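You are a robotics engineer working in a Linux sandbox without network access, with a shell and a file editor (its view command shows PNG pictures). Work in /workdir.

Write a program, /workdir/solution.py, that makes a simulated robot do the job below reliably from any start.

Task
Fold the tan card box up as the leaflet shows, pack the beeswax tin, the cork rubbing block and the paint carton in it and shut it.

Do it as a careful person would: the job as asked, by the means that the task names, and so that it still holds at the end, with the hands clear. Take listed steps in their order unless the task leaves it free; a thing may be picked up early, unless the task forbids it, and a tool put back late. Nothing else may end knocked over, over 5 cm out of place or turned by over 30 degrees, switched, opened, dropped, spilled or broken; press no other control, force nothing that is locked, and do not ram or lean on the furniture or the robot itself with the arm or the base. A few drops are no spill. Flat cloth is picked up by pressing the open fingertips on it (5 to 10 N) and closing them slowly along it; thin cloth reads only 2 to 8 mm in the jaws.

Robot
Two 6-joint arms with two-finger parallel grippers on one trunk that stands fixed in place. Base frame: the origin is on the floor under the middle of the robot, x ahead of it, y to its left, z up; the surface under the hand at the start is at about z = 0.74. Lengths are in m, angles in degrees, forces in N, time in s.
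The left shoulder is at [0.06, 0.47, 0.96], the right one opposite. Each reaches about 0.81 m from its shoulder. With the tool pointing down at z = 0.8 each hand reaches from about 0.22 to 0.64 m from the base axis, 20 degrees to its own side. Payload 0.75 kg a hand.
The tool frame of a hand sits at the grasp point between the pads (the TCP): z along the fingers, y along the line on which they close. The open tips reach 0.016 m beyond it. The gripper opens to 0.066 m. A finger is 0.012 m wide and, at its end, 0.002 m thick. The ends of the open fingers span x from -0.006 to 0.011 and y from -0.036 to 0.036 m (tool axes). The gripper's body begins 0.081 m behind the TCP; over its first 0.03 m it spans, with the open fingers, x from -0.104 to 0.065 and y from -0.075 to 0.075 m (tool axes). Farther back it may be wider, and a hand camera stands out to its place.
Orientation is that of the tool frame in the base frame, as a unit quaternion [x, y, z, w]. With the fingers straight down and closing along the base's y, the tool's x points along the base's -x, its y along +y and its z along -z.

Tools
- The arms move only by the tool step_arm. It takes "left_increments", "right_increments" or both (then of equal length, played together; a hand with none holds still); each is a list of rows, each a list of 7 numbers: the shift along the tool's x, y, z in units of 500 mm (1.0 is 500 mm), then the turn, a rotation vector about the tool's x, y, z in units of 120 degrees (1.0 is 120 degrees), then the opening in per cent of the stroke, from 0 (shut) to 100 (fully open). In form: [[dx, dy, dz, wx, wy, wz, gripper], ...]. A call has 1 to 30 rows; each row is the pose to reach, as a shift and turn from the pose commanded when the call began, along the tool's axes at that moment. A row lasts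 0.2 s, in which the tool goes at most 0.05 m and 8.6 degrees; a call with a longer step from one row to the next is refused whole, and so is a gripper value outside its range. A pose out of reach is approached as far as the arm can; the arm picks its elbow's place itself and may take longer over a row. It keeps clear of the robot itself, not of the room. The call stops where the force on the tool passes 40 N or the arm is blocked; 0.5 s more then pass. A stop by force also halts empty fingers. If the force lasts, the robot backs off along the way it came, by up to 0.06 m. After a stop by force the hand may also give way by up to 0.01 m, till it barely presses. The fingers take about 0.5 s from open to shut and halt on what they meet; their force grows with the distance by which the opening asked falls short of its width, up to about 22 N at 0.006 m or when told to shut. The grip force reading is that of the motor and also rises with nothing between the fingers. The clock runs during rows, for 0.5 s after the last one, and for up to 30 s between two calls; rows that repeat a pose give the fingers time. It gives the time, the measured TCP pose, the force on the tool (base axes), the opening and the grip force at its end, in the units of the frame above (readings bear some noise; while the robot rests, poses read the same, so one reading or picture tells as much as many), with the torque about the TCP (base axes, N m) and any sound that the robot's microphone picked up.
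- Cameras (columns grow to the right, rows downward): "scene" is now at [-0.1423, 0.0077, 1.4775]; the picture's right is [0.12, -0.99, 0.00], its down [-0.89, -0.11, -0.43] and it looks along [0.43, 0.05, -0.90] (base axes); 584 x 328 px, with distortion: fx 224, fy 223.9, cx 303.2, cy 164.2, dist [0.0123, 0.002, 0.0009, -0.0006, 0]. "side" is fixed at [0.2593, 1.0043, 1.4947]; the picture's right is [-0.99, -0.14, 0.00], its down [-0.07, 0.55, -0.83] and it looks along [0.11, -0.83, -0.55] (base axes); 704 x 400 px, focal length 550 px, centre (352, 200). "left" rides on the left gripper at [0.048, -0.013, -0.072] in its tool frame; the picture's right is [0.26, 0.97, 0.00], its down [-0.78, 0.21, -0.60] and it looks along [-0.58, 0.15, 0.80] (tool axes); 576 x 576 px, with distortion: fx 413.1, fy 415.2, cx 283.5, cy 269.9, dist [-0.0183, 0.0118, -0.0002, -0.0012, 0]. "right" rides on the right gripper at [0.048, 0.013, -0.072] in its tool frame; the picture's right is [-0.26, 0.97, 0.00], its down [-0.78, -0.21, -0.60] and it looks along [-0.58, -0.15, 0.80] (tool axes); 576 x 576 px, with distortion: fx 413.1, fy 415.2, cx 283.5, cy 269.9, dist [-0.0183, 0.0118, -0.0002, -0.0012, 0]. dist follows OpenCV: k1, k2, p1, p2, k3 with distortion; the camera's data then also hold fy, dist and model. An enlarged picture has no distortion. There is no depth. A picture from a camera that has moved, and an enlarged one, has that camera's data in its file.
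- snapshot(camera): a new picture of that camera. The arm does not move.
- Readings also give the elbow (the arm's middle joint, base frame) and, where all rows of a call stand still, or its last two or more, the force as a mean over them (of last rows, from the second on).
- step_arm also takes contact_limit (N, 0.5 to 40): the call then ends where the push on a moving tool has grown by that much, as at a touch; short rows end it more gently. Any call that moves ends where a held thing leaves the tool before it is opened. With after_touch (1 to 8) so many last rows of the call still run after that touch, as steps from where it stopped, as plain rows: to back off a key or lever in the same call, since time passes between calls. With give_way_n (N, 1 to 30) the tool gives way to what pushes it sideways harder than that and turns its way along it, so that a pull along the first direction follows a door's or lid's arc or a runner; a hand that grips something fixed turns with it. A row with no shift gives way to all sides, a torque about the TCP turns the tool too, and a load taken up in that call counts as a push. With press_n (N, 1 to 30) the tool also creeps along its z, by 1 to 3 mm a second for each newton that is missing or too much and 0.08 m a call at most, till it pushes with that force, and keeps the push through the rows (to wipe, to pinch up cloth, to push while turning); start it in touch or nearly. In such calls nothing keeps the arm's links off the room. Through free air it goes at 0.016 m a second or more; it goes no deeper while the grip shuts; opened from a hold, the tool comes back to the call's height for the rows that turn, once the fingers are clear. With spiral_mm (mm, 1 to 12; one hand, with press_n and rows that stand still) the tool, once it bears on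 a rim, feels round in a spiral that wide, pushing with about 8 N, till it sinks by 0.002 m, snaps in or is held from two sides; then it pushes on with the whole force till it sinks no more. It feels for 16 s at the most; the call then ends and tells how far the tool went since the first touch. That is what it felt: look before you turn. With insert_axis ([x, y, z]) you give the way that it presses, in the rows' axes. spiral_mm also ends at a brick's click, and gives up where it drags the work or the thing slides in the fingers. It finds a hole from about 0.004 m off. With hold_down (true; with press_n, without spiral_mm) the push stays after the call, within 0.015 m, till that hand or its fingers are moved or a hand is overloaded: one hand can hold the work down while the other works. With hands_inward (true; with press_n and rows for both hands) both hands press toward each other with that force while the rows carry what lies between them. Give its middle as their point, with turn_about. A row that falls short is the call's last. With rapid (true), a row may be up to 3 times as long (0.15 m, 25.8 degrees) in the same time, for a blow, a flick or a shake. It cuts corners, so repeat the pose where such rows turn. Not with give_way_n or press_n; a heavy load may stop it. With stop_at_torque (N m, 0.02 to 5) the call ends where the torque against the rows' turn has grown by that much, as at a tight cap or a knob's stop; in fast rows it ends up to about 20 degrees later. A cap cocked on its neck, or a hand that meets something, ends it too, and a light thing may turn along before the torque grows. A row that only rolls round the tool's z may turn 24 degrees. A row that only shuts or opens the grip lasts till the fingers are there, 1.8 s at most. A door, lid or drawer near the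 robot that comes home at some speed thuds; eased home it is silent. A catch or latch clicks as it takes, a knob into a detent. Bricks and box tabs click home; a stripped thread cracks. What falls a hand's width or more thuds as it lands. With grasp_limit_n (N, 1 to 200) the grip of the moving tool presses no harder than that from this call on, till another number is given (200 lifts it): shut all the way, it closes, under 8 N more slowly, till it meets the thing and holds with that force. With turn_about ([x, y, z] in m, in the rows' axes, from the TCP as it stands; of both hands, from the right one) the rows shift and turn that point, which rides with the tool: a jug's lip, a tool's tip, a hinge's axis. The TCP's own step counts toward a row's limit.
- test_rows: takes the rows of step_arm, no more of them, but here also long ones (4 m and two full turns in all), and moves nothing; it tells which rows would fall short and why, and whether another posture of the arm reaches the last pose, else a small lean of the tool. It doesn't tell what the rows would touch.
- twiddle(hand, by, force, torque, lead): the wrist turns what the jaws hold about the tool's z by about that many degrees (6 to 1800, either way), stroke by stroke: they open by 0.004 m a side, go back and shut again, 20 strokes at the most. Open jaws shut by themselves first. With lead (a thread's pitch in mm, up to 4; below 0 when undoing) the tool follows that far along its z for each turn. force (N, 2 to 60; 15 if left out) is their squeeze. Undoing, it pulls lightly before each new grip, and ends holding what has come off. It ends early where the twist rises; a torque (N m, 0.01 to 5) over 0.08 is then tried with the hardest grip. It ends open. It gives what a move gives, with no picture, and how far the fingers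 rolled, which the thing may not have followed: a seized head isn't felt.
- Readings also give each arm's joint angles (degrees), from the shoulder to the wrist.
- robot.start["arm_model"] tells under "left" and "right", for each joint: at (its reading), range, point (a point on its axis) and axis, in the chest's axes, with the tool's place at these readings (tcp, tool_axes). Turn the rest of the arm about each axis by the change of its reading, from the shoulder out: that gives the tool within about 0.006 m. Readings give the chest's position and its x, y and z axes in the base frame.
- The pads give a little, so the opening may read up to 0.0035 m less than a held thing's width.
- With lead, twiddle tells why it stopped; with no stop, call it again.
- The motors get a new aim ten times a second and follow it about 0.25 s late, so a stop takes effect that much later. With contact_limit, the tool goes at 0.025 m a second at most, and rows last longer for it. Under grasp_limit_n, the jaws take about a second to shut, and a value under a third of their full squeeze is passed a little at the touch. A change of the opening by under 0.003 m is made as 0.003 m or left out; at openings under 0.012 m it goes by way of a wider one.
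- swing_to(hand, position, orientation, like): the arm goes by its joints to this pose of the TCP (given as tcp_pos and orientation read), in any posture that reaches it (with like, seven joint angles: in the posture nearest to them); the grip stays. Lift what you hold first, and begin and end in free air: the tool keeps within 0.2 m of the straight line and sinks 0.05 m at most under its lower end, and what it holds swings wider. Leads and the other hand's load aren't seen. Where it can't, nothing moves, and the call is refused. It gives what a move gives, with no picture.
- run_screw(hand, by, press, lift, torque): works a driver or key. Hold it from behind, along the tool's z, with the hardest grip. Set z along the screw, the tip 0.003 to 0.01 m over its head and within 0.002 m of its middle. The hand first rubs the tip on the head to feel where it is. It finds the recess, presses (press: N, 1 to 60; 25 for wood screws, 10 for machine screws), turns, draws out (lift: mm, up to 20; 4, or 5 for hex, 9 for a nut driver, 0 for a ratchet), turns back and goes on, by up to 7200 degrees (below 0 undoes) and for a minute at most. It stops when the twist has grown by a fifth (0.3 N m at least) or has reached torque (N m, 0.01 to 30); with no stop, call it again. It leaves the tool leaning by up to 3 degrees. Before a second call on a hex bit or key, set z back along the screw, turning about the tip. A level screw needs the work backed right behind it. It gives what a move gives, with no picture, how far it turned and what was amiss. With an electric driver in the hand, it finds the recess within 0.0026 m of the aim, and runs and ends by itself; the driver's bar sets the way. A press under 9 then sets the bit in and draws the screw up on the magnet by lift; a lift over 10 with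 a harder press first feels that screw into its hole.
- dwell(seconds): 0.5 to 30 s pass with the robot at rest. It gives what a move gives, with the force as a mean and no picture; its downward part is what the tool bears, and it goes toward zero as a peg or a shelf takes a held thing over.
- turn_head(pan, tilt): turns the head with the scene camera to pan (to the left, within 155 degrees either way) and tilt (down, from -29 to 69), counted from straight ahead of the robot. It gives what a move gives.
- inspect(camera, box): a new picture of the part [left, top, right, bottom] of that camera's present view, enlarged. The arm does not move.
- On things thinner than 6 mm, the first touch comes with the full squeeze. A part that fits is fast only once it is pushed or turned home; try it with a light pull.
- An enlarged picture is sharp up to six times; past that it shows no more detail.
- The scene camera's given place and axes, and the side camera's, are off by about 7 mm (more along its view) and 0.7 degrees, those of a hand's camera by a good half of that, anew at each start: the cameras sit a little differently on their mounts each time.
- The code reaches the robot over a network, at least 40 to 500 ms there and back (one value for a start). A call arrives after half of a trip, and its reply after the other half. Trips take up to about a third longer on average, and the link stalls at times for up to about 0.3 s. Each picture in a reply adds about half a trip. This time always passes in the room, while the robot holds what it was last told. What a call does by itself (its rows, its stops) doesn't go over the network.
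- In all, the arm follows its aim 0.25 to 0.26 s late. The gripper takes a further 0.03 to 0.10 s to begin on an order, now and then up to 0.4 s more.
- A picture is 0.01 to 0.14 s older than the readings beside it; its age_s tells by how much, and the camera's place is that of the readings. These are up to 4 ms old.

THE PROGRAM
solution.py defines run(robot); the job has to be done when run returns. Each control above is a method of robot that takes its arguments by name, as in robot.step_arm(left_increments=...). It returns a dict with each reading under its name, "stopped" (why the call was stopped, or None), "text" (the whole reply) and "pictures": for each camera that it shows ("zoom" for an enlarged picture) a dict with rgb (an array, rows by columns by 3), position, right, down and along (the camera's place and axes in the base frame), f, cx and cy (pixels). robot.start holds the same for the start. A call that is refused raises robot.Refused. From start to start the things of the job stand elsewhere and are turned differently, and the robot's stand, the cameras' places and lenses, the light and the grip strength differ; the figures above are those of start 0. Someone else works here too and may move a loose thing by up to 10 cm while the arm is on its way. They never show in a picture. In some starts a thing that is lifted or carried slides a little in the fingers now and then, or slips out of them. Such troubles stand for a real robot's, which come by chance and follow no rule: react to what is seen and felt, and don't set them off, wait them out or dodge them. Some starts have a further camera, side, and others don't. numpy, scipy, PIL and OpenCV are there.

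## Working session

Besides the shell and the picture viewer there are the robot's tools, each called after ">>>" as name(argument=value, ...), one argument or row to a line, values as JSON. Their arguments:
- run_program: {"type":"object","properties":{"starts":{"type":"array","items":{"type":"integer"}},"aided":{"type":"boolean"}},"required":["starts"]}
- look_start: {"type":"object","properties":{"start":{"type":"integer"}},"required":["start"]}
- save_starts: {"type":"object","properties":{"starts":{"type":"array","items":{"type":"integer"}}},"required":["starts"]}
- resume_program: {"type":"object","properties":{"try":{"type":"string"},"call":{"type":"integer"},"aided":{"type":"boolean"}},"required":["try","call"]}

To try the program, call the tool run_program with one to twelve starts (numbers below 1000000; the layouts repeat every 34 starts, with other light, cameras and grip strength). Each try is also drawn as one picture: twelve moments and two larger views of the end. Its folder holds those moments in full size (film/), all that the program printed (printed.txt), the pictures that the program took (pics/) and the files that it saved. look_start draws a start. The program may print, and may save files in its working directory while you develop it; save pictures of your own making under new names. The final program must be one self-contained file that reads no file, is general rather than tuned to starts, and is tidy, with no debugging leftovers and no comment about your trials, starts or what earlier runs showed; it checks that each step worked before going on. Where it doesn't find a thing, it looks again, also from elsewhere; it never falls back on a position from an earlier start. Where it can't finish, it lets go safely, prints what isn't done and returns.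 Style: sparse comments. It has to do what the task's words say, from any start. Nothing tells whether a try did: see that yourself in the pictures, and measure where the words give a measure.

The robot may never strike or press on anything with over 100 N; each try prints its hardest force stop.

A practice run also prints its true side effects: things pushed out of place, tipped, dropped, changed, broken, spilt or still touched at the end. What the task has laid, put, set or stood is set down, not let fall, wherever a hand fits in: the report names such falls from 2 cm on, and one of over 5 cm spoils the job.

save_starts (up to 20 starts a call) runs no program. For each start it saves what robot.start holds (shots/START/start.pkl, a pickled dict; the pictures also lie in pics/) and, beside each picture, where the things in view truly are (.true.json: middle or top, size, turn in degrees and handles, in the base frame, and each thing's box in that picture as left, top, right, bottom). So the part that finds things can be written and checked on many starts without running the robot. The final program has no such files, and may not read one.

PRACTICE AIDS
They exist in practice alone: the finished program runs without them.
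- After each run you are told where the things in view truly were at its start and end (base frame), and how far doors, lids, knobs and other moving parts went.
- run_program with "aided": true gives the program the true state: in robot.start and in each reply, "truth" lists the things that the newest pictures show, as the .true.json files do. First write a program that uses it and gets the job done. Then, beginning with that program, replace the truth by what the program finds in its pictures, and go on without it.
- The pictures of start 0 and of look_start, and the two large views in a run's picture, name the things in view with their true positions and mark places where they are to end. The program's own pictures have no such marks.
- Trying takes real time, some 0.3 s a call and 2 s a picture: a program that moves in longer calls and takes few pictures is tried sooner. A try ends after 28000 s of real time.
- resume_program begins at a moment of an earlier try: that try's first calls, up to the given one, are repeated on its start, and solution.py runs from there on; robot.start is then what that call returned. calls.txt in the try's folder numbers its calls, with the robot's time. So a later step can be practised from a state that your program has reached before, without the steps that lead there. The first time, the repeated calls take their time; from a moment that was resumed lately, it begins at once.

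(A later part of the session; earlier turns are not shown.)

```bash
cd /workdir && cat src/a_base.py src/b_arm.py src/d_rig.py
```

```text
import re
from collections import Counter
from itertools import product

import cv2
import numpy as np
from scipy.ndimage import map_coordinates
from scipy.optimize import least_squares
from scipy.spatial.transform import Rotation

# Lengths are in mm. The box frame lies on the table under the middle of the
# box's floor: Y points to the front wall, X to the side away from the robot.
TABLE = 740.0
CARD = 3.0
TIP = 16.0
STROKE = 66.0
HANDS = ("left", "right")
EX, EY, EZ = np.eye(3)


class Failed(Exception):
    pass


class Stopped(Failed):
    pass


def vec(*a):
    return np.array(a, float)


def unit(v):
    return np.asarray(v, float) / np.linalg.norm(v)


def expm(w):
    return cv2.Rodrigues(np.asarray(w, float))[0]


def logm(R):
    return Rotation.from_matrix(R).as_rotvec()


def rot(axis, deg):
    return expm(unit(axis) * np.radians(deg))


def frame(z, y):
    z = unit(z)
    y = unit(y - z * (z @ y))
    return np.column_stack([np.cross(y, z), y, z])


def polar(r, deg):
    return r * np.cos(np.radians(deg)), r * np.sin(np.radians(deg))


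class Place:
    """A pose on the table."""

    def __init__(self, x, y, yaw):
        self.x, self.y, self.yaw = x, y, yaw
        self.o, self.R = vec(x, y, TABLE), rot(EZ, yaw)

    def world(self, p):
        return np.asarray(p, float) @ self.R.T + self.o

    def edges(self, edges):
        return self.world(edges[0]), edges[1] @ self.R.T, edges[2] @ self.R.T

    def local(self, p):
        return (np.asarray(p, float) - self.o) @ self.R

    def moved(self, x, y, yaw):
        return Place(self.x + x, self.y + y, self.yaw + yaw)

    def apart(self, other):
        """About how far the box's parts lie from where they would at the other place."""
        return np.linalg.norm(self.o - other.o) + 2.5 * abs(self.yaw - other.yaw)


class Arm:
    """Kinematics of one arm, with its joint offsets and friction."""

    USED = [0, 1, 3, 4, 5, 6]
    FRICTION = vec(0.16, 1.13, 0.42, 0.12, 0.2, 0.11)
    SAG = vec(0, -0.5, 0.04, 0, -0.1, 0)
    WEIGHT = vec(21, 15)
    STIFFNESS = vec(150, 240, 300, 60, 80, 10) * 1000

    def __init__(self, name, start):
        m = start["arm_model"][name]
        chest = vec(*start["chest position"]) * 1000
        self.name = name
        self.at = np.radians(m["at"])[self.USED]
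        self.range = np.radians(m["range"])[self.USED]
        self.points = np.array(m["point"])[self.USED] * 1000 + chest
        self.axes = np.array([unit(m["axis"][i]) for i in self.USED])
        self.tcp = vec(*m["tcp"]) * 1000 + chest
        self.tool = Rotation.from_matrix(np.array(m["tool_axes"]).T).as_matrix()
        self.calib = np.zeros(15)
        self.bias = np.zeros(6)
        self.way = np.zeros(6)
        self.read(start)
        self.aim = self.reading
        self.goal = self.pose()
        self.gap = min(self.width, STROKE)

    def fk(self, q):
        R, t, axes, points = np.eye(3), np.zeros(3), [], []
        for a, c, d in zip(self.axes, self.points, q - self.at):
            axes.append(R @ a)
            points.append(R @ c + t)
            Q = expm(a * d)
            t, R = t + R @ (c - Q @ c), R @ Q
        p, axes = R @ self.tcp + t, np.array(axes)
        return p, R @ self.tool, np.vstack([np.cross(axes, p - points).T, axes.T])

    def true_fk(self, q, calib=None, lever=None):
        c = self.calib if calib is None else calib
        lever = self.fk(q)[2][2] if lever is None else lever
        d = c[:6].copy()
        d[[1, 2, 4]] += c[6:9] * (lever[[1, 2, 4]] + (500, 290, 0)) / 1000
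        p, R, J = self.fk(q + d)
        return p + TIP * R[:, 2], R, J

    def ik(self, tip, R, q):
        """Joint readings at which the fingertips truly lie at this pose, and the miss."""
        w = vec(1, 1, 1, 200, 200, 200)
        for _ in range(40):
            p, Q, J = self.true_fk(q)
            e = np.r_[tip - TIP * R[:, 2] - p + TIP * Q[:, 2], logm(R @ Q.T)] * w
            if np.abs(e).max() < 0.03:
                break
            J = J * w[:, None]
            step = np.linalg.solve(J.T @ J + 30 * np.eye(6), J.T @ e)
            q = q + step * min(1, 0.3 / np.abs(step).max())
            q = np.clip(q, self.range[:, 0] + 0.04, self.range[:, 1] - 0.04)
        return q, np.linalg.norm(e)

    def span(self, point):
        return np.linalg.norm((point - self.points[0])[:2])

    def bearing(self, point):
        x, y, _ = point - self.points[0]
        return np.degrees(np.arctan2(y, x))

    def reaches(self, tip, R):
        return self.span(tip - 200 * R[:, 2]) < 585 and self.ik(tip, R, self.q)[1] < 1

    def read(self, reply):
        pos = vec(*reply[self.name + "_tcp_pos"]) * 1000
        R = Rotation.from_quat(reply[self.name + "_orientation"]).as_matrix()
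        q = np.radians(reply[self.name + "_joint angles"])[self.USED]
        p, Q, J = self.fk(q)
        w = vec(20, 20, 20, 1600, 1600, 1600)
        e = np.r_[pos - p, logm(R @ Q.T)] * w
        A = np.vstack([J * w[:, None], np.eye(6) * 2000])
        self.q = q + np.linalg.lstsq(A, np.r_[e, np.zeros(6)], rcond=None)[0]
        self.reading = pos, R
        self.width = reply[self.name + "_gripper_width"] * 1000
        self.grip = reply[self.name + "_finger_force"]

    def pose(self):
        return self.true_fk(self.q)[:2]

    def lag(self, J, force=None):
        """By how much the joints stay behind their aims. Their friction grows with the load they bear."""
        torque = np.zeros(6) if force is None else J[:3].T @ force
        reach = -0.0027 * (J[2, 1] + 480) * np.eye(6)[1]
        borne = np.ones(6)
        borne[1:3] = np.clip(np.abs(1 + torque[1:3] / (self.WEIGHT * J[2, 1:3])), 0.2, 1.5)
        friction = self.way * borne * (self.FRICTION + reach)
        return np.radians(friction + self.SAG - reach) + self.bias + torque / self.STIFFNESS

    def aims(self, path):
        """Poses to command, so that the arm follows the path in spite of its friction."""
        q, out = self.q, []
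        for tip, R, gap, force in path:
            nxt, miss = self.ik(tip, R, q)
            if miss > (12 if tip[2] < TABLE + 90 else 60):
                raise Failed("the %s hand can't reach %s" % (self.name, tip.round()))
            self.way = np.clip(self.way + (nxt - q) / np.radians(0.15), -1, 1)
            q, J = nxt, self.fk(nxt)[2]
            out.append((*self.fk(q + self.lag(J, force))[:2], gap))
        self.wanted = q
        return out


def tool(look, point=0.0, lean=0.0):
    """Tool axes: its camera faces the bearing `look`, its fingers lean toward the bearing `point`."""
    R = rot(EZ, look) @ np.diag([-1.0, 1, -1])
    return rot(vec(*polar(1, point - 90), 0), lean) @ R


class Rig:
    """Moves the fingertips along paths given in the base frame."""

    def __init__(self, robot):
        self.robot = robot
        self.arms = {h: Arm(h, robot.start) for h in HANDS}
        self.reply = robot.start
        self.carrying = False
        self.adrift = set()
        self.clicks = 0

    def take(self, reply):
        self.reply = reply
        self.clicks += str(reply.get("heard")).count("click")
        for arm in self.arms.values():
            arm.read(reply)

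    def path(self, hand, *stations, step=25.0, turn=6.0):
        """Straight lines through stations (tip, axes, gap, force); what is None stays as it was."""
        arm = self.arms[hand]
        (p, R), gap, out = arm.goal, arm.gap, []
        for station in stations:
            p1, R1, gap1, force = (*station, None, None, None)[:4]
            p1, R1 = p if p1 is None else p1, R if R1 is None else R1
            gap = gap if gap1 is None else gap1
            w = logm(R.T @ R1)
            n = max(1, int(np.ceil(max(np.linalg.norm(p1 - p) / step, np.degrees(np.linalg.norm(w)) / turn))))
            out += [(p + (p1 - p) * k / n, R @ expm(w * k / n), gap, force) for k in range(1, n + 1)]
            p, R = p1, R1
        return out

    def rows(self, aims):
        """The hands' aims side by side, in steps that are short enough for a row."""
        count = max(map(len, aims.values()))
        aims = {h: a + a[-1:] * (count - len(a)) for h, a in aims.items()}
        last, rows = {h: (*self.arms[h].aim, self.arms[h].gap) for h in aims}, []
        for k in range(count):
            turns = {h: logm(last[h][1].T @ aims[h][k][1]) for h in aims}
            n = 1 + int(max(max(np.linalg.norm(aims[h][k][0] - last[h][0]) / 48,
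                                np.degrees(np.linalg.norm(turns[h])) / 8.3) for h in aims))
            for t in np.arange(1, n + 1) / n:
                rows.append({h: (last[h][0] + (aims[h][k][0] - last[h][0]) * t,
                                 last[h][1] @ expm(turns[h] * t), aims[h][k][2]) for h in aims})
            last = rows[-1]
        return rows

    def send(self, aims, **options):
        rows = self.rows(aims)
        while rows:
            part, call = rows[:30], {}
            for h in part[0]:
                p0, R0 = self.arms[h].aim
                call[h + "_increments"] = [
                    [*(R0.T @ (p - p0) / 500).tolist(), *(np.degrees(logm(R0.T @ R)) / 120).tolist(),
                     float(np.clip(gap / STROKE * 100, 0, 100))] for p, R, gap in (row[h] for row in part)]
                self.arms[h].aim, self.arms[h].gap = part[-1][h][:2], part[-1][h][2]
            self.take(self.robot.step_arm(**call, **options))
            stop = self.reply["stopped"]
            self.note_shortfall()
            if not stop:
                rows = rows[30:]
                continue
            # A stop sets the commanded poses of both hands to their measured ones.
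            before = {h: (*arm.aim, arm.gap) for h, arm in self.arms.items()}
            for arm in self.arms.values():
                arm.aim = arm.reading
            if "left the tool" not in stop or self.carrying:
                for arm in self.arms.values():
                    arm.goal = arm.pose()
                raise Stopped(stop[:90])
            note('(slipped off)')
            rows = [{**before, **row} for row in rows[max(int(re.search(r"\d+", stop).group()) - 2, 0):]]
            rows = self.rows({h: [row[h] for row in rows] for h in HANDS})

    def note_shortfall(self):
        """Where a pose was out of reach, the robot's commanded pose is no longer the aim kept here."""
        for hand, short in re.findall(r"(\w+) hand out of reach.*short by ([\d.]+) m", self.reply["text"]):
            self.adrift.add(hand)
            note('(short %s)' % short)
            if float(short) > 0.012 and not self.reply["stopped"]:
                self.arms[hand].aim = self.arms[hand].reading
                raise Failed("the %s hand fell short of its aim" % hand)

    def realign(self, hand):
        """In free air: make the commanded pose and the aim one again."""
        p, R = self.arms[hand].aim
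        self.take(self.robot.swing_to(hand=hand, position=(p / 1000).tolist(),
                                      orientation=Rotation.from_matrix(R).as_quat().tolist()))
        self.adrift.discard(hand)

    def play(self, paths, **options):
        aims = {h: self.arms[h].aims(path) for h, path in paths.items()}
        for h, path in paths.items():
            self.arms[h].goal = path[-1][:2]
        self.send(aims, **options)

    def move(self, hand, *stations, step=25.0, turn=6.0, **options):
        self.play({hand: self.path(hand, *stations, step=step, turn=turn)}, **options)

    def miss(self, hand):
        arm = self.arms[hand]
        return arm.pose()[0] - arm.goal[0]

    def settle(self, hand, within=1.5, tries=3):
        """In free air: correct what the friction left over."""
        arm = self.arms[hand]
        for _ in range(tries):
            if np.linalg.norm(self.miss(hand)) < within:
                break
            short = arm.wanted - arm.q
            lagging = (short * arm.way > 0) & (np.abs(arm.way) > 0.6)
            arm.bias = np.clip(arm.bias + 0.6 * np.clip(short, -0.005, 0.005) * lagging, -0.008, 0.008)
            self.move(hand, (None,))

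    def insist(self, hand, way, force):
        """Against a load: push on by what the hand is still short of its goal."""
        arm = self.arms[hand]
        goal, extra = arm.goal, 0
        for _ in range(3):
            self.take(self.robot.dwell(seconds=1))
            short = (goal[0] - arm.pose()[0]) @ way
            if short < 1 or extra > 5:
                break
            extra += min(short, 4)
            self.move(hand, (goal[0] + extra * way, None, None, force * way))
        arm.goal = goal

    def look(self, camera):
        return View(self.robot.snapshot(camera=camera)["pictures"][camera], camera)
```

```bash
cd /workdir && cat src/c_box.py src/c_vision.py src/e_survey.py
```

```text
def mirrored(half):
    return half + [(-x, y) for x, y in half[::-1]]


# Each panel's parent, the way it points on the flat blank, and how far out its crease lies.
CREASES = {
    "front": ("floor", EY, 86.6), "top": ("front", EY, 135.5), "inner": ("top", EY, 142.4),
    "back": ("floor", -EY, 86.6), "lid": ("back", -EY, 135.5), "flap": ("lid", -EY, 298.5)}
PANELS = {
    "floor": mirrored([(91.5, -86.6), (91.5, 86.6)]),
    "front": mirrored([(93, 86.6), (93, 135.5)]),
    "top": mirrored([(88.7, 135.5), (88.4, 142.4)]),
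    "inner": mirrored([(88.4, 142.4), (86, 188.7), (68, 188.7), (66, 191.7), (35, 191.7), (33, 188.7)]),
    "back": mirrored([(93, -135.5), (93, -86.6)]),
    "lid": mirrored([(87.3, -298), (87.3, -135.5)]),
    "flap": mirrored([(70.5, -337.5), (82, -298)])}
for _name, _s in (("far", 1), ("near", -1)):
    for _part, _crease, _outline in (
            ("side", ("floor", _s * EX, 91.5), [(91.5, -83.3), (140.3, -83.3), (140.3, 83.3), (91.5, 83.3)]),
            ("front ear", (_name + " side", EY, 83.3),
             [(95, 83.3), (138.3, 83.3), (138.3, 123), (128.7, 142.7), (95, 142.7)]),
            ("back ear", (_name + " side", -EY, 83.3),
             [(95, -139), (128.3, -139), (138.3, -119.3), (138.3, -83.3), (95, -83.3)]),
            ("wing", ("lid", _s * EX, 87), [(87, -290), (127.7, -274.3), (127.7, -185.3), (117, -166),
                                            (110, -156), (103, -148), (95, -142.6), (87, -141.7)])):
        CREASES[_name + " " + _part] = _crease
        PANELS[_name + " " + _part] = [(_s * x, y) for x, y in _outline][::_s]
SLOTS = [[(s * 32.7, 82), (s * 69, 82), (s * 69, 77.3), (s * 32.7, 77.3)][::s] for s in (1, -1)]


def folded(panel, points, angles):
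    """Where points of the flat blank lie once the creases have these angles."""
    p = np.asarray(points, float)
    while panel in CREASES:
        parent, out, distance = CREASES[panel]
        crease = out * distance + EZ * CARD / 2
        p = (p - crease) @ rot(np.cross(out, EZ), angles.get(panel, 0)).T + crease
        panel = parent
    return p


def rim(outline, z, step=4):
    """Points along a counterclockwise outline, and its direction there."""
    points, ways = [], []
    for a, b in zip(outline, outline[1:] + outline[:1]):
        a, d = vec(*a, z), vec(*b, z) - (*a, z)
        n = int(np.linalg.norm(d) / step)
        points += [a + d * (k + 0.5) / n for k in range(n)]
        ways += [unit(d)] * n
    return np.array(points), np.array(ways)


def covers(panel, points, margin=0.0):
    outline = np.float32(PANELS[panel])
    return np.array([cv2.pointPolygonTest(outline, (float(x), float(y)), True) > margin for x, y, _ in points])


def blank_edges():
    """Points, directions and outward normals of the flat blank's cut edges."""
    P, T = map(np.vstack, zip(*(rim(outline, CARD) for outline in [*PANELS.values(), *SLOTS])))
    N = np.cross(T, EZ)
    free = ~np.any([covers(panel, P + 3.5 * N, -0.5) for panel in PANELS], 0)
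    free |= (np.abs(P[:, 1] - 79.6) < 3) & (np.abs(P[:, 0]) < 80)
    return np.array([P[free], T[free], N[free]])


def folded_rim(panel, angles, z):
    P, T = rim(PANELS[panel], z)
    moved = folded(panel, P, angles)
    return moved, folded(panel, P + T, angles) - moved


def slabs(angles, panels=PANELS):
    return [folded(panel, [(x, y, z) for x, y in PANELS[panel] for z in (0, CARD)], angles) for panel in panels]


def hidden_by_card(eye, points, angles):
    """Which points of the box frame can't be seen from there for the box's own panels."""
    hidden = np.zeros(len(points), bool)
    for panel in PANELS:
        origin, *ends = folded(panel, np.vstack([0 * EZ, np.eye(3)]) + EZ * CARD / 2, angles)
        e, p = (eye - origin) @ (ends - origin).T, (points - origin) @ (ends - origin).T
        through = np.flatnonzero((p[:, 2] * e[2] < 0) & (np.abs(p[:, 2]) > CARD))
        if len(through):
            p = p[through]
            hidden[through] |= covers(panel, p + (e - p) * p[:, 2:] / (p[:, 2:] - e[2]), -1.5)
    return hidden


def carried_by(name):
    """A panel and all that hang on it."""
    return [name] + [p for child, (parent, _, _) in CREASES.items() if parent == name for p in carried_by(child)]


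class Item:
    """A thing to pack. Its hues are given as shares of the card's, its slot in the box frame."""

    HEIGHT = 20

    def __init__(self, name, length, width, hues, slot):
        self.name, self.width, self.hues, self.slot = name, width, hues, slot
        self.round = length == width
        if self.round:
            self.outline = np.array([(*polar(width / 2, a), 0) for a in range(0, 360, 20)])
        else:
            corners = mirrored([(length / 2, -width / 2), (length / 2, width / 2)])
            self.outline = np.vstack([rim(corners, 0, 10)[0], np.c_[corners, np.zeros(4)]])
        self.solid = np.vstack([self.outline, self.outline + self.HEIGHT * EZ])
        self.top = (0.92 if self.round else 1) * self.outline + self.HEIGHT * EZ
        self.place = None
        self.stowed = False


class View:
    """An undistorted picture with its camera's pose."""

    def __init__(self, pic, camera=None):
        self.camera = camera
        self.f = vec(pic["f"], pic.get("fy", pic["f"]))
        self.c = vec(pic["cx"], pic["cy"])
        self.rgb = np.ascontiguousarray(pic["rgb"])
        if pic.get("dist") is not None:
            K = np.array([[self.f[0], 0, self.c[0]], [0, self.f[1], self.c[1]], [0, 0, 1]])
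            self.rgb = cv2.undistort(self.rgb, K, vec(*pic["dist"]))
        axes = np.column_stack([pic["right"], pic["down"], pic["along"]])
        self.given = vec(*pic["position"]) * 1000, Rotation.from_matrix(axes).as_matrix()
        self.pose = self.given
        im = cv2.GaussianBlur(self.rgb.astype(np.float32), (0, 0), 0.8)
        top = im.max(2)
        self.tan, self.red = im[..., 0] - im[..., 2], im[..., 0]
        grey = ((top - im.min(2) < 0.24 * top) | (top < 25)).astype(np.uint8)
        self.hidden = cv2.dilate(cv2.morphologyEx(grey, cv2.MORPH_OPEN, np.ones((11, 11))), np.ones((7, 7)))

    def pixels(self, P, pose=None):
        p, R = pose or self.pose
        d = (np.atleast_2d(P) - p) @ R
        return self.c + self.f * d[:, :2] / np.maximum(d[:, 2:], 1)

    def on_plane(self, uv, z):
        p, R = self.pose
        uv = np.atleast_2d(uv)
        rays = np.c_[(uv - self.c) / self.f, np.ones(len(uv))] @ R.T
        return p + rays * ((z - p[2]) / rays[:, 2:])

    def sample(self, image, uv, outside, order=1):
        return map_coordinates(image, [uv[..., 1], uv[..., 0]], order=order, cval=outside)

    def across(self, edges, pose=None):
        """The pixels of edge points, and the edges' normals in the picture."""
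        P, T, N = edges
        u = self.pixels(P, pose)
        t = self.pixels(P + T, pose) - u
        n = self.pixels(P + N, pose) - u
        t /= np.linalg.norm(t, axis=1, keepdims=True) + 1e-9
        n -= t * (n * t).sum(1, keepdims=True)
        return u, n / (np.linalg.norm(n, axis=1, keepdims=True) + 1e-9)

    def cover(self, place, parts):
        mask = np.zeros(self.tan.shape, np.uint8)
        for part in parts:
            cv2.fillConvexPoly(mask, cv2.convexHull(np.int32(self.pixels(place.world(part)) * 16)), 1, shift=4)
        return mask

    def best_fold(self, box, angles, name, choices):
        """Which of these ways to fold a panel, and those that hang on it, agrees best with the picture."""
        moving, scores = carried_by(name), []
        rest = self.cover(box, slabs(angles, [p for p in PANELS if p not in moving]))
        card, table = colour_masks(self.rgb)
        votes = (np.float32(card) - table) * (rest == 0)
        flat = np.vstack([rim(PANELS[p], 0)[0] for p in moving])
        loose = np.tile(flat @ CREASES[name][1] > CREASES[name][2] + 8, 2)
        scale = (self.f[0] / np.linalg.norm(box.o - self.pose[0])) ** 2 * loose.sum() * 40
        for choice in choices:
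            trial = {**angles, **choice}
            P, T = map(np.vstack, zip(*(folded_rim(p, trial, z) for z in (0, CARD) for p in moving)))
            eye = box.local(self.pose[0])
            u, n = self.across(box.edges((P, T, np.cross(T, P - eye) / 1000)))
            seen = loose & ~hidden_by_card(eye, P, trial) & (self.sample(self.hidden, u, 1, 0) == 0)
            step = np.abs(self.sample(self.red, u + 1.5 * n, 0) - self.sample(self.red, u - 1.5 * n, 0))
            edge = np.sum(np.minimum(step[seen] / 30, 1) - 0.3) / loose.sum()
            scores.append(edge + np.sum(votes * self.cover(box, slabs(trial, moving))) / scale)
        return choices[np.argmax(scores)]

    def silhouette(self, box, angles, skip=()):
        """The edges, in the box frame, at which the folded box stands out against the table."""
        mask = self.cover(box, slabs(angles))
        P, T = map(np.vstack, zip(*(folded_rim(panel, angles, z) for panel in PANELS if panel not in skip
                                    for z in (0, CARD))))
        N = np.cross(T, P - box.local(self.pose[0]))
        N /= np.linalg.norm(N, axis=1, keepdims=True)
        edges = np.array([np.r_[P, P], np.r_[T, T], np.r_[N, -N]])
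        u, n = self.across(box.edges(edges))
        free = [self.sample(mask, u + n * k, 1, 0) == 0 for k in (1.6, 3, 5)]
        return edges[:, np.all(free, 0)]

    def find_edges(self, edges, reach, pose=None):
        """Where the card ends near these edge points: their indices, pixels and normals."""
        (p, R), P = pose or self.pose, edges[0]
        u, n = self.across(edges, pose)
        s = np.arange(-reach - 1, reach + 1.01, 0.5)
        S = u[:, None] + n[:, None] * s[None, :, None]
        v, hidden = self.sample(self.tan, S, np.nan), self.sample(self.hidden, S, 1, 0)
        g = np.nan_to_num(v[:, :-4] - v[:, 4:]) * (hidden[:, 2:-2] == 0)
        i, k = np.arange(len(P)), g.argmax(1)
        ok = (g[i, k] > 10) & (k > 0) & (k < g.shape[1] - 1) & ((P - p) @ R[:, 2] > 30)
        k = np.clip(k, 1, g.shape[1] - 2)
        bend = np.minimum(g[i, k - 1] - 2 * g[i, k] + g[i, k + 1], -1e-6)
        off = s[2:-2][k] + np.clip(0.25 * (g[i, k - 1] - g[i, k + 1]) / bend, -0.5, 0.5)
        return i[ok], (u + n * off[:, None])[ok], n[ok]

    def align(self, edges, reaches, turn=(0, 0, 0), spread=(8, 0.06)):
        """The camera pose that lays the edge points on the picture, and how many fit."""
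        p, R = self.pose
        pivot = p + 100 * R[:, 2]

        def moved(x):
            Q = expm(R @ x[3:])
            return pivot + Q @ (p - pivot) + x[:3], Q @ R

        x = np.r_[0.0, 0, 0, turn]
        for reach in reaches:
            i, uv, n = self.find_edges(edges, reach, moved(x))
            weight = max(reach / 8, 0.5) / np.repeat(spread, 3)
            fit = least_squares(
                lambda y: np.r_[((self.pixels(edges[0][i], moved(y)) - uv) * n).sum(1), y * weight], x,
                loss="cauchy", f_scale=max(reach / 6, 0.7), x_scale=[1] * 3 + [0.01] * 3, max_nfev=12)
            x = fit.x
        return moved(x), int((np.abs(fit.fun[:-6]) < 1).sum())



def hue(rgb):
    """From 0 for red to 1 for yellow, and -1 for what has no warm colour. Blurred rims take it from within."""
    r, g, b = np.moveaxis(cv2.blur(rgb, (3, 3)).astype(np.float32) + 1, -1, 0)
    warm = np.float32((r > 1.25 * b) & (r > 0.98 * g) & (r > 35))
    weight = cv2.erode(warm, np.ones((5, 5))) + 0.01 * warm
    yellow, red = (cv2.GaussianBlur(weight * (c - b), (0, 0), 2) for c in (g, r))
    return np.where(warm > 0, yellow / (red + 1e-6), -1)


class Plan:
    """A picture laid flat on a level plane, as a map of square cells."""

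    def __init__(self, view, low, high, cell, z=TABLE):
        self.view, self.low, self.cell, self.z = view, vec(*low), cell, z
        xs, ys = (np.arange(a, b, cell) for a, b in zip(low, high))
        self.points = np.stack([*np.meshgrid(xs, ys, indexing="ij"), np.full((len(xs), len(ys)), z)], -1)
        self.uv = view.pixels(self.points.reshape(-1, 3)).reshape(len(xs), len(ys), 2).astype(np.float32)
        self.rgb = cv2.remap(view.rgb, self.uv, None, cv2.INTER_LINEAR)

    def cells(self, points):
        return np.round((points[..., :2] - self.low) / self.cell).astype(np.int32)

    def paint(self, layer, points, value):
        cv2.fillConvexPoly(layer, cv2.convexHull(self.cells(points)[:, ::-1].copy()), float(value))

    def read(self, layer, points):
        i, j = np.moveaxis(np.clip(self.cells(points), 0, np.array(layer.shape) - 1), -1, 0)
        return layer[i, j]

    def match(self, parts, faces, near, yaws, inside, outside, reach=np.inf):
        """The place at which a thing's faces cover most of `inside`, with most of `outside` around its parts."""
        far = np.linalg.norm((self.points - near.o)[..., :2], axis=2) > reach
        best, ring = (-np.inf, near), np.ones((int(24 / self.cell) + 1,) * 2)
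        for yaw in yaws:
            shadows = [self.view.on_plane(self.view.pixels(Place(near.x, near.y, yaw).world(part)), self.z) - near.o
                       for part in parts + faces]
            half = int(np.abs(np.vstack(shadows)[:, :2]).max() / self.cell) + len(ring)
            whole, face = np.zeros((2, 2 * half + 1, 2 * half + 1), np.float32)
            for k, shadow in enumerate(shadows):
                corners = cv2.convexHull(np.int32(shadow[:, 1::-1] / self.cell + half + 0.5))
                cv2.fillConvexPoly(whole if k < len(parts) else face, corners, 1)
            outer, inner = cv2.dilate(whole, ring) - whole, face - cv2.erode(face, ring)
            score = cv2.filter2D(np.float32(inside), -1, 0.3 * inner / inner.sum() + 0.2 * face / face.sum())
            score += cv2.filter2D(np.float32(outside), -1, 0.5 * outer / outer.sum()) - 2 * far
            i, j = np.unravel_index(score.argmax(), score.shape)
            if score[i, j] > best[0]:
                best = score[i, j], Place(*self.points[i, j, :2], yaw)
        return best


def colour_masks(rgb):
    r, g, b = np.moveaxis(rgb.astype(np.float32) + 1, -1, 0)
    return (r > 1.3 * b) & (r > 1.03 * g) & (r < 1.55 * g) & (r > 45), (g > 1.15 * r) & (b > r * 0.95)


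class Survey:
    """Finds the blank and uses it as the target that ties cameras and arms together."""

    def __init__(self, rig):
        self.rig = rig
        self.blank = blank_edges()
        self.head_fix = np.zeros(6)
        self.head = None
        self.card_hue = {}

    def aim_head(self, pan=0, tilt=52):
        self.rig.take(self.rig.robot.turn_head(pan=pan, tilt=tilt))
        self.head = self.rig.look("scene")

    def fixed(self, pose, fix):
        p, R = pose
        return p + R @ fix[:3], R @ expm(fix[3:])

    def zoom(self, points):
        """An enlarged head camera picture that takes in these points."""
        uv = self.head.pixels(points)
        height, width = self.head.rgb.shape[:2]
        half = max(np.ptp(uv[:, 0]) + 12, (np.ptp(uv[:, 1]) + 12) * width / height, width / 6) / 2
        half = vec(half, half * height / width)
        middle = (uv.min(0) + uv.max(0)) / 2
        box = np.clip(np.r_[middle - half, middle + half], 0, (width, height) * 2)
        view = View(self.rig.robot.inspect(camera="scene", box=[int(v) for v in box])["pictures"]["zoom"], "scene")
        view.pose = self.fixed(view.given, self.head_fix)
        return view

    def table_view(self):
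        return self.zoom([(x, y, TABLE) for x in (200, 700) for y in (-500, 430)])

    def search(self, view, angles, near=None):
        """The rough place at which the box's shape best explains the picture."""
        plan = Plan(view, (0, -660), (760, 560), 3)
        card, table = map(np.float32, colour_masks(plan.rgb))
        near, reach, swing = (near, 130, 45) if near else (Place(335, 0, 0), 280, 60)
        yaws = near.yaw + np.arange(-swing, swing + 1, 3)
        return plan.match(slabs(angles), slabs(angles), near, yaws, card - table, table - 0.5 * card, reach)[1]

    def note_hue(self, view, box, angles):
        hues = hue(view.rgb)[(view.cover(box, slabs(angles)) > 0) & (view.hidden == 0)]
        if np.sum(hues > 0) > 1000:
            self.card_hue[view.camera] = np.median(hues[hues > 0])

    def find_item(self, view, item, low, high):
        """The item's place within these bounds, if it is seen there."""
        ratio = hue(view.rgb) / self.card_hue[view.camera]
        likeness = np.clip(np.minimum(ratio - item.hues[0], item.hues[1] - ratio) / 0.02, -1, 1)
        near, yaws = Place(*np.add(low, high) / 2, 0), np.arange(-90, 90, 12)
        for cell in (3, 1):
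            plan = Plan(view, low, high, cell, TABLE + item.HEIGHT)
            like = view.sample(likeness, plan.uv, 0)
            shown = (view.sample(view.hidden, plan.uv, 1, 0) == 0) | (like > 0)
            score, near = plan.match([item.solid], [item.top], near, yaws[:1] if item.round else yaws, like * shown, -like)
            low, high, yaws = near.o[:2] - 80, near.o[:2] + 80, near.yaw + np.arange(-12, 13, 2)
        self.score = score
        return near if score > 0.72 else None

    def track(self, view, box, angles, skip=(), reaches=(20, 12, 8, 5, 3, 2)):
        """The box's place from its outline, and the share of the outline in view that fits."""
        x, edges = vec(box.x, box.y, box.yaw), view.silhouette(box, angles, skip)
        for reach in reaches:
            i, uv, n = view.find_edges(Place(*x).edges(edges), reach)
            if len(i) < 30:
                return box, 0
            fit = least_squares(lambda y: ((view.pixels(Place(*y).world(edges[0, i])) - uv) * n).sum(1), x,
                                loss="cauchy", f_scale=max(reach / 5, 0.7))
            x = fit.x
        shown = view.sample(view.hidden, view.pixels(Place(*x).world(edges[0])), 1, 0) == 0
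        return Place(*x), np.sum(np.abs(fit.fun) < 1.2) / max(shown.sum(), 60)

    def find_blank(self):
        for pan, tilt in ((0, 52), (0, 62), (-20, 52), (20, 52)):
            self.aim_head(pan, tilt)
            view = self.table_view()
            box, share = self.track(view, self.search(view, {}), {}, reaches=(8, 5, 3, 2))
            if share > 0.4:
                return box
        raise Failed("the box's blank isn't seen")

    def blank_view(self, box):
        edges = box.edges(self.blank)
        view = self.zoom(edges[0])
        view.pose = view.align(edges, (6, 3, 2))[0]
        self.note_hue(view, box, {})
        return view

    def still_there(self, box):
        view = self.zoom(box.world(self.blank[0]))
        view.pose = view.given
        now, share = self.track(view, box, {})
        return share > 0.4 and now.apart(box) < 4

    def forget(self):
        self.head_fix = np.zeros(6)
        for arm in self.rig.arms.values():
            arm.calib = np.zeros(15)

    def hand_pose(self, arm, shot, calib):
        q, lever, offset, turn = shot
        tip, R, _ = arm.true_fk(q, calib, lever)
        return tip + R @ (offset + calib[9:12]), R @ expm(calib[12:]) @ turn

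    def hand_view(self, hand):
        arm, view = self.rig.arms[hand], self.rig.look(hand)
        p, R, J = arm.fk(arm.q)
        view.shot = arm.q, J[2], R.T @ (view.given[0] - p) - TIP * EZ, R.T @ view.given[1]
        view.pose = self.hand_pose(arm, view.shot, arm.calib)
        return view

    def adjust(self, views, box):
        """Joint offsets, camera mounts and the blank's place that agree with all pictures."""
        arms = self.rig.arms
        arm_spread = np.r_[np.radians([1, 1.2, 1.5, 2.5, 2.5, 2.5, 2, 2, 2]), 3, 3, 3, [0.005] * 3]
        spread = np.r_[arm_spread, arm_spread, 5, 5, 7, [0.01] * 3, 10, 10, 1]
        prior = np.r_[np.zeros(36), box.x, box.y, box.yaw]
        part = {"left": slice(0, 15), "right": slice(15, 30), "scene": slice(30, 36)}

        def pose(view, x):
            if view.camera == "scene":
                return self.fixed(view.given, x[part["scene"]])
            return self.hand_pose(arms[view.camera], view.shot, x[part[view.camera]])

        def misfit(k, x):
            view, (i, uv, n) = views[k], found[k]
            return ((view.pixels(Place(*x[36:]).world(self.blank[0, i]), pose(view, x)) - uv) * n).sum(1)

        found = [view.find_edges(box.edges(self.blank), 3) for view in views]
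        x = np.r_[arms["left"].calib, arms["right"].calib, self.head_fix, box.x, box.y, box.yaw]
        for scale in (50, 10, 3, 1, 1, 1):
            H, g = np.eye(39), (x - prior) / spread
            for k, view in enumerate(views):
                r, J = misfit(k, x), np.zeros((len(found[k][0]), 39))
                for j in np.r_[part[view.camera], 36:39]:
                    J[:, j] = (misfit(k, x + 0.01 * spread * np.eye(39)[j]) - r) / 0.01
                w = 0.06 / (1 + (r / scale) ** 2)
                H, g = H + J.T @ (J * w[:, None]), g + J.T @ (w * r)
            x = x - spread * np.linalg.solve(H, g)
        arms["left"].calib, arms["right"].calib, self.head_fix = x[:15], x[15:30], x[30:36]
        note([round(np.mean(np.abs(misfit(k, x)) < 1.5), 1).item() for k in range(len(views))] if len(views) > 8 else '')
        return Place(*x[36:])
```

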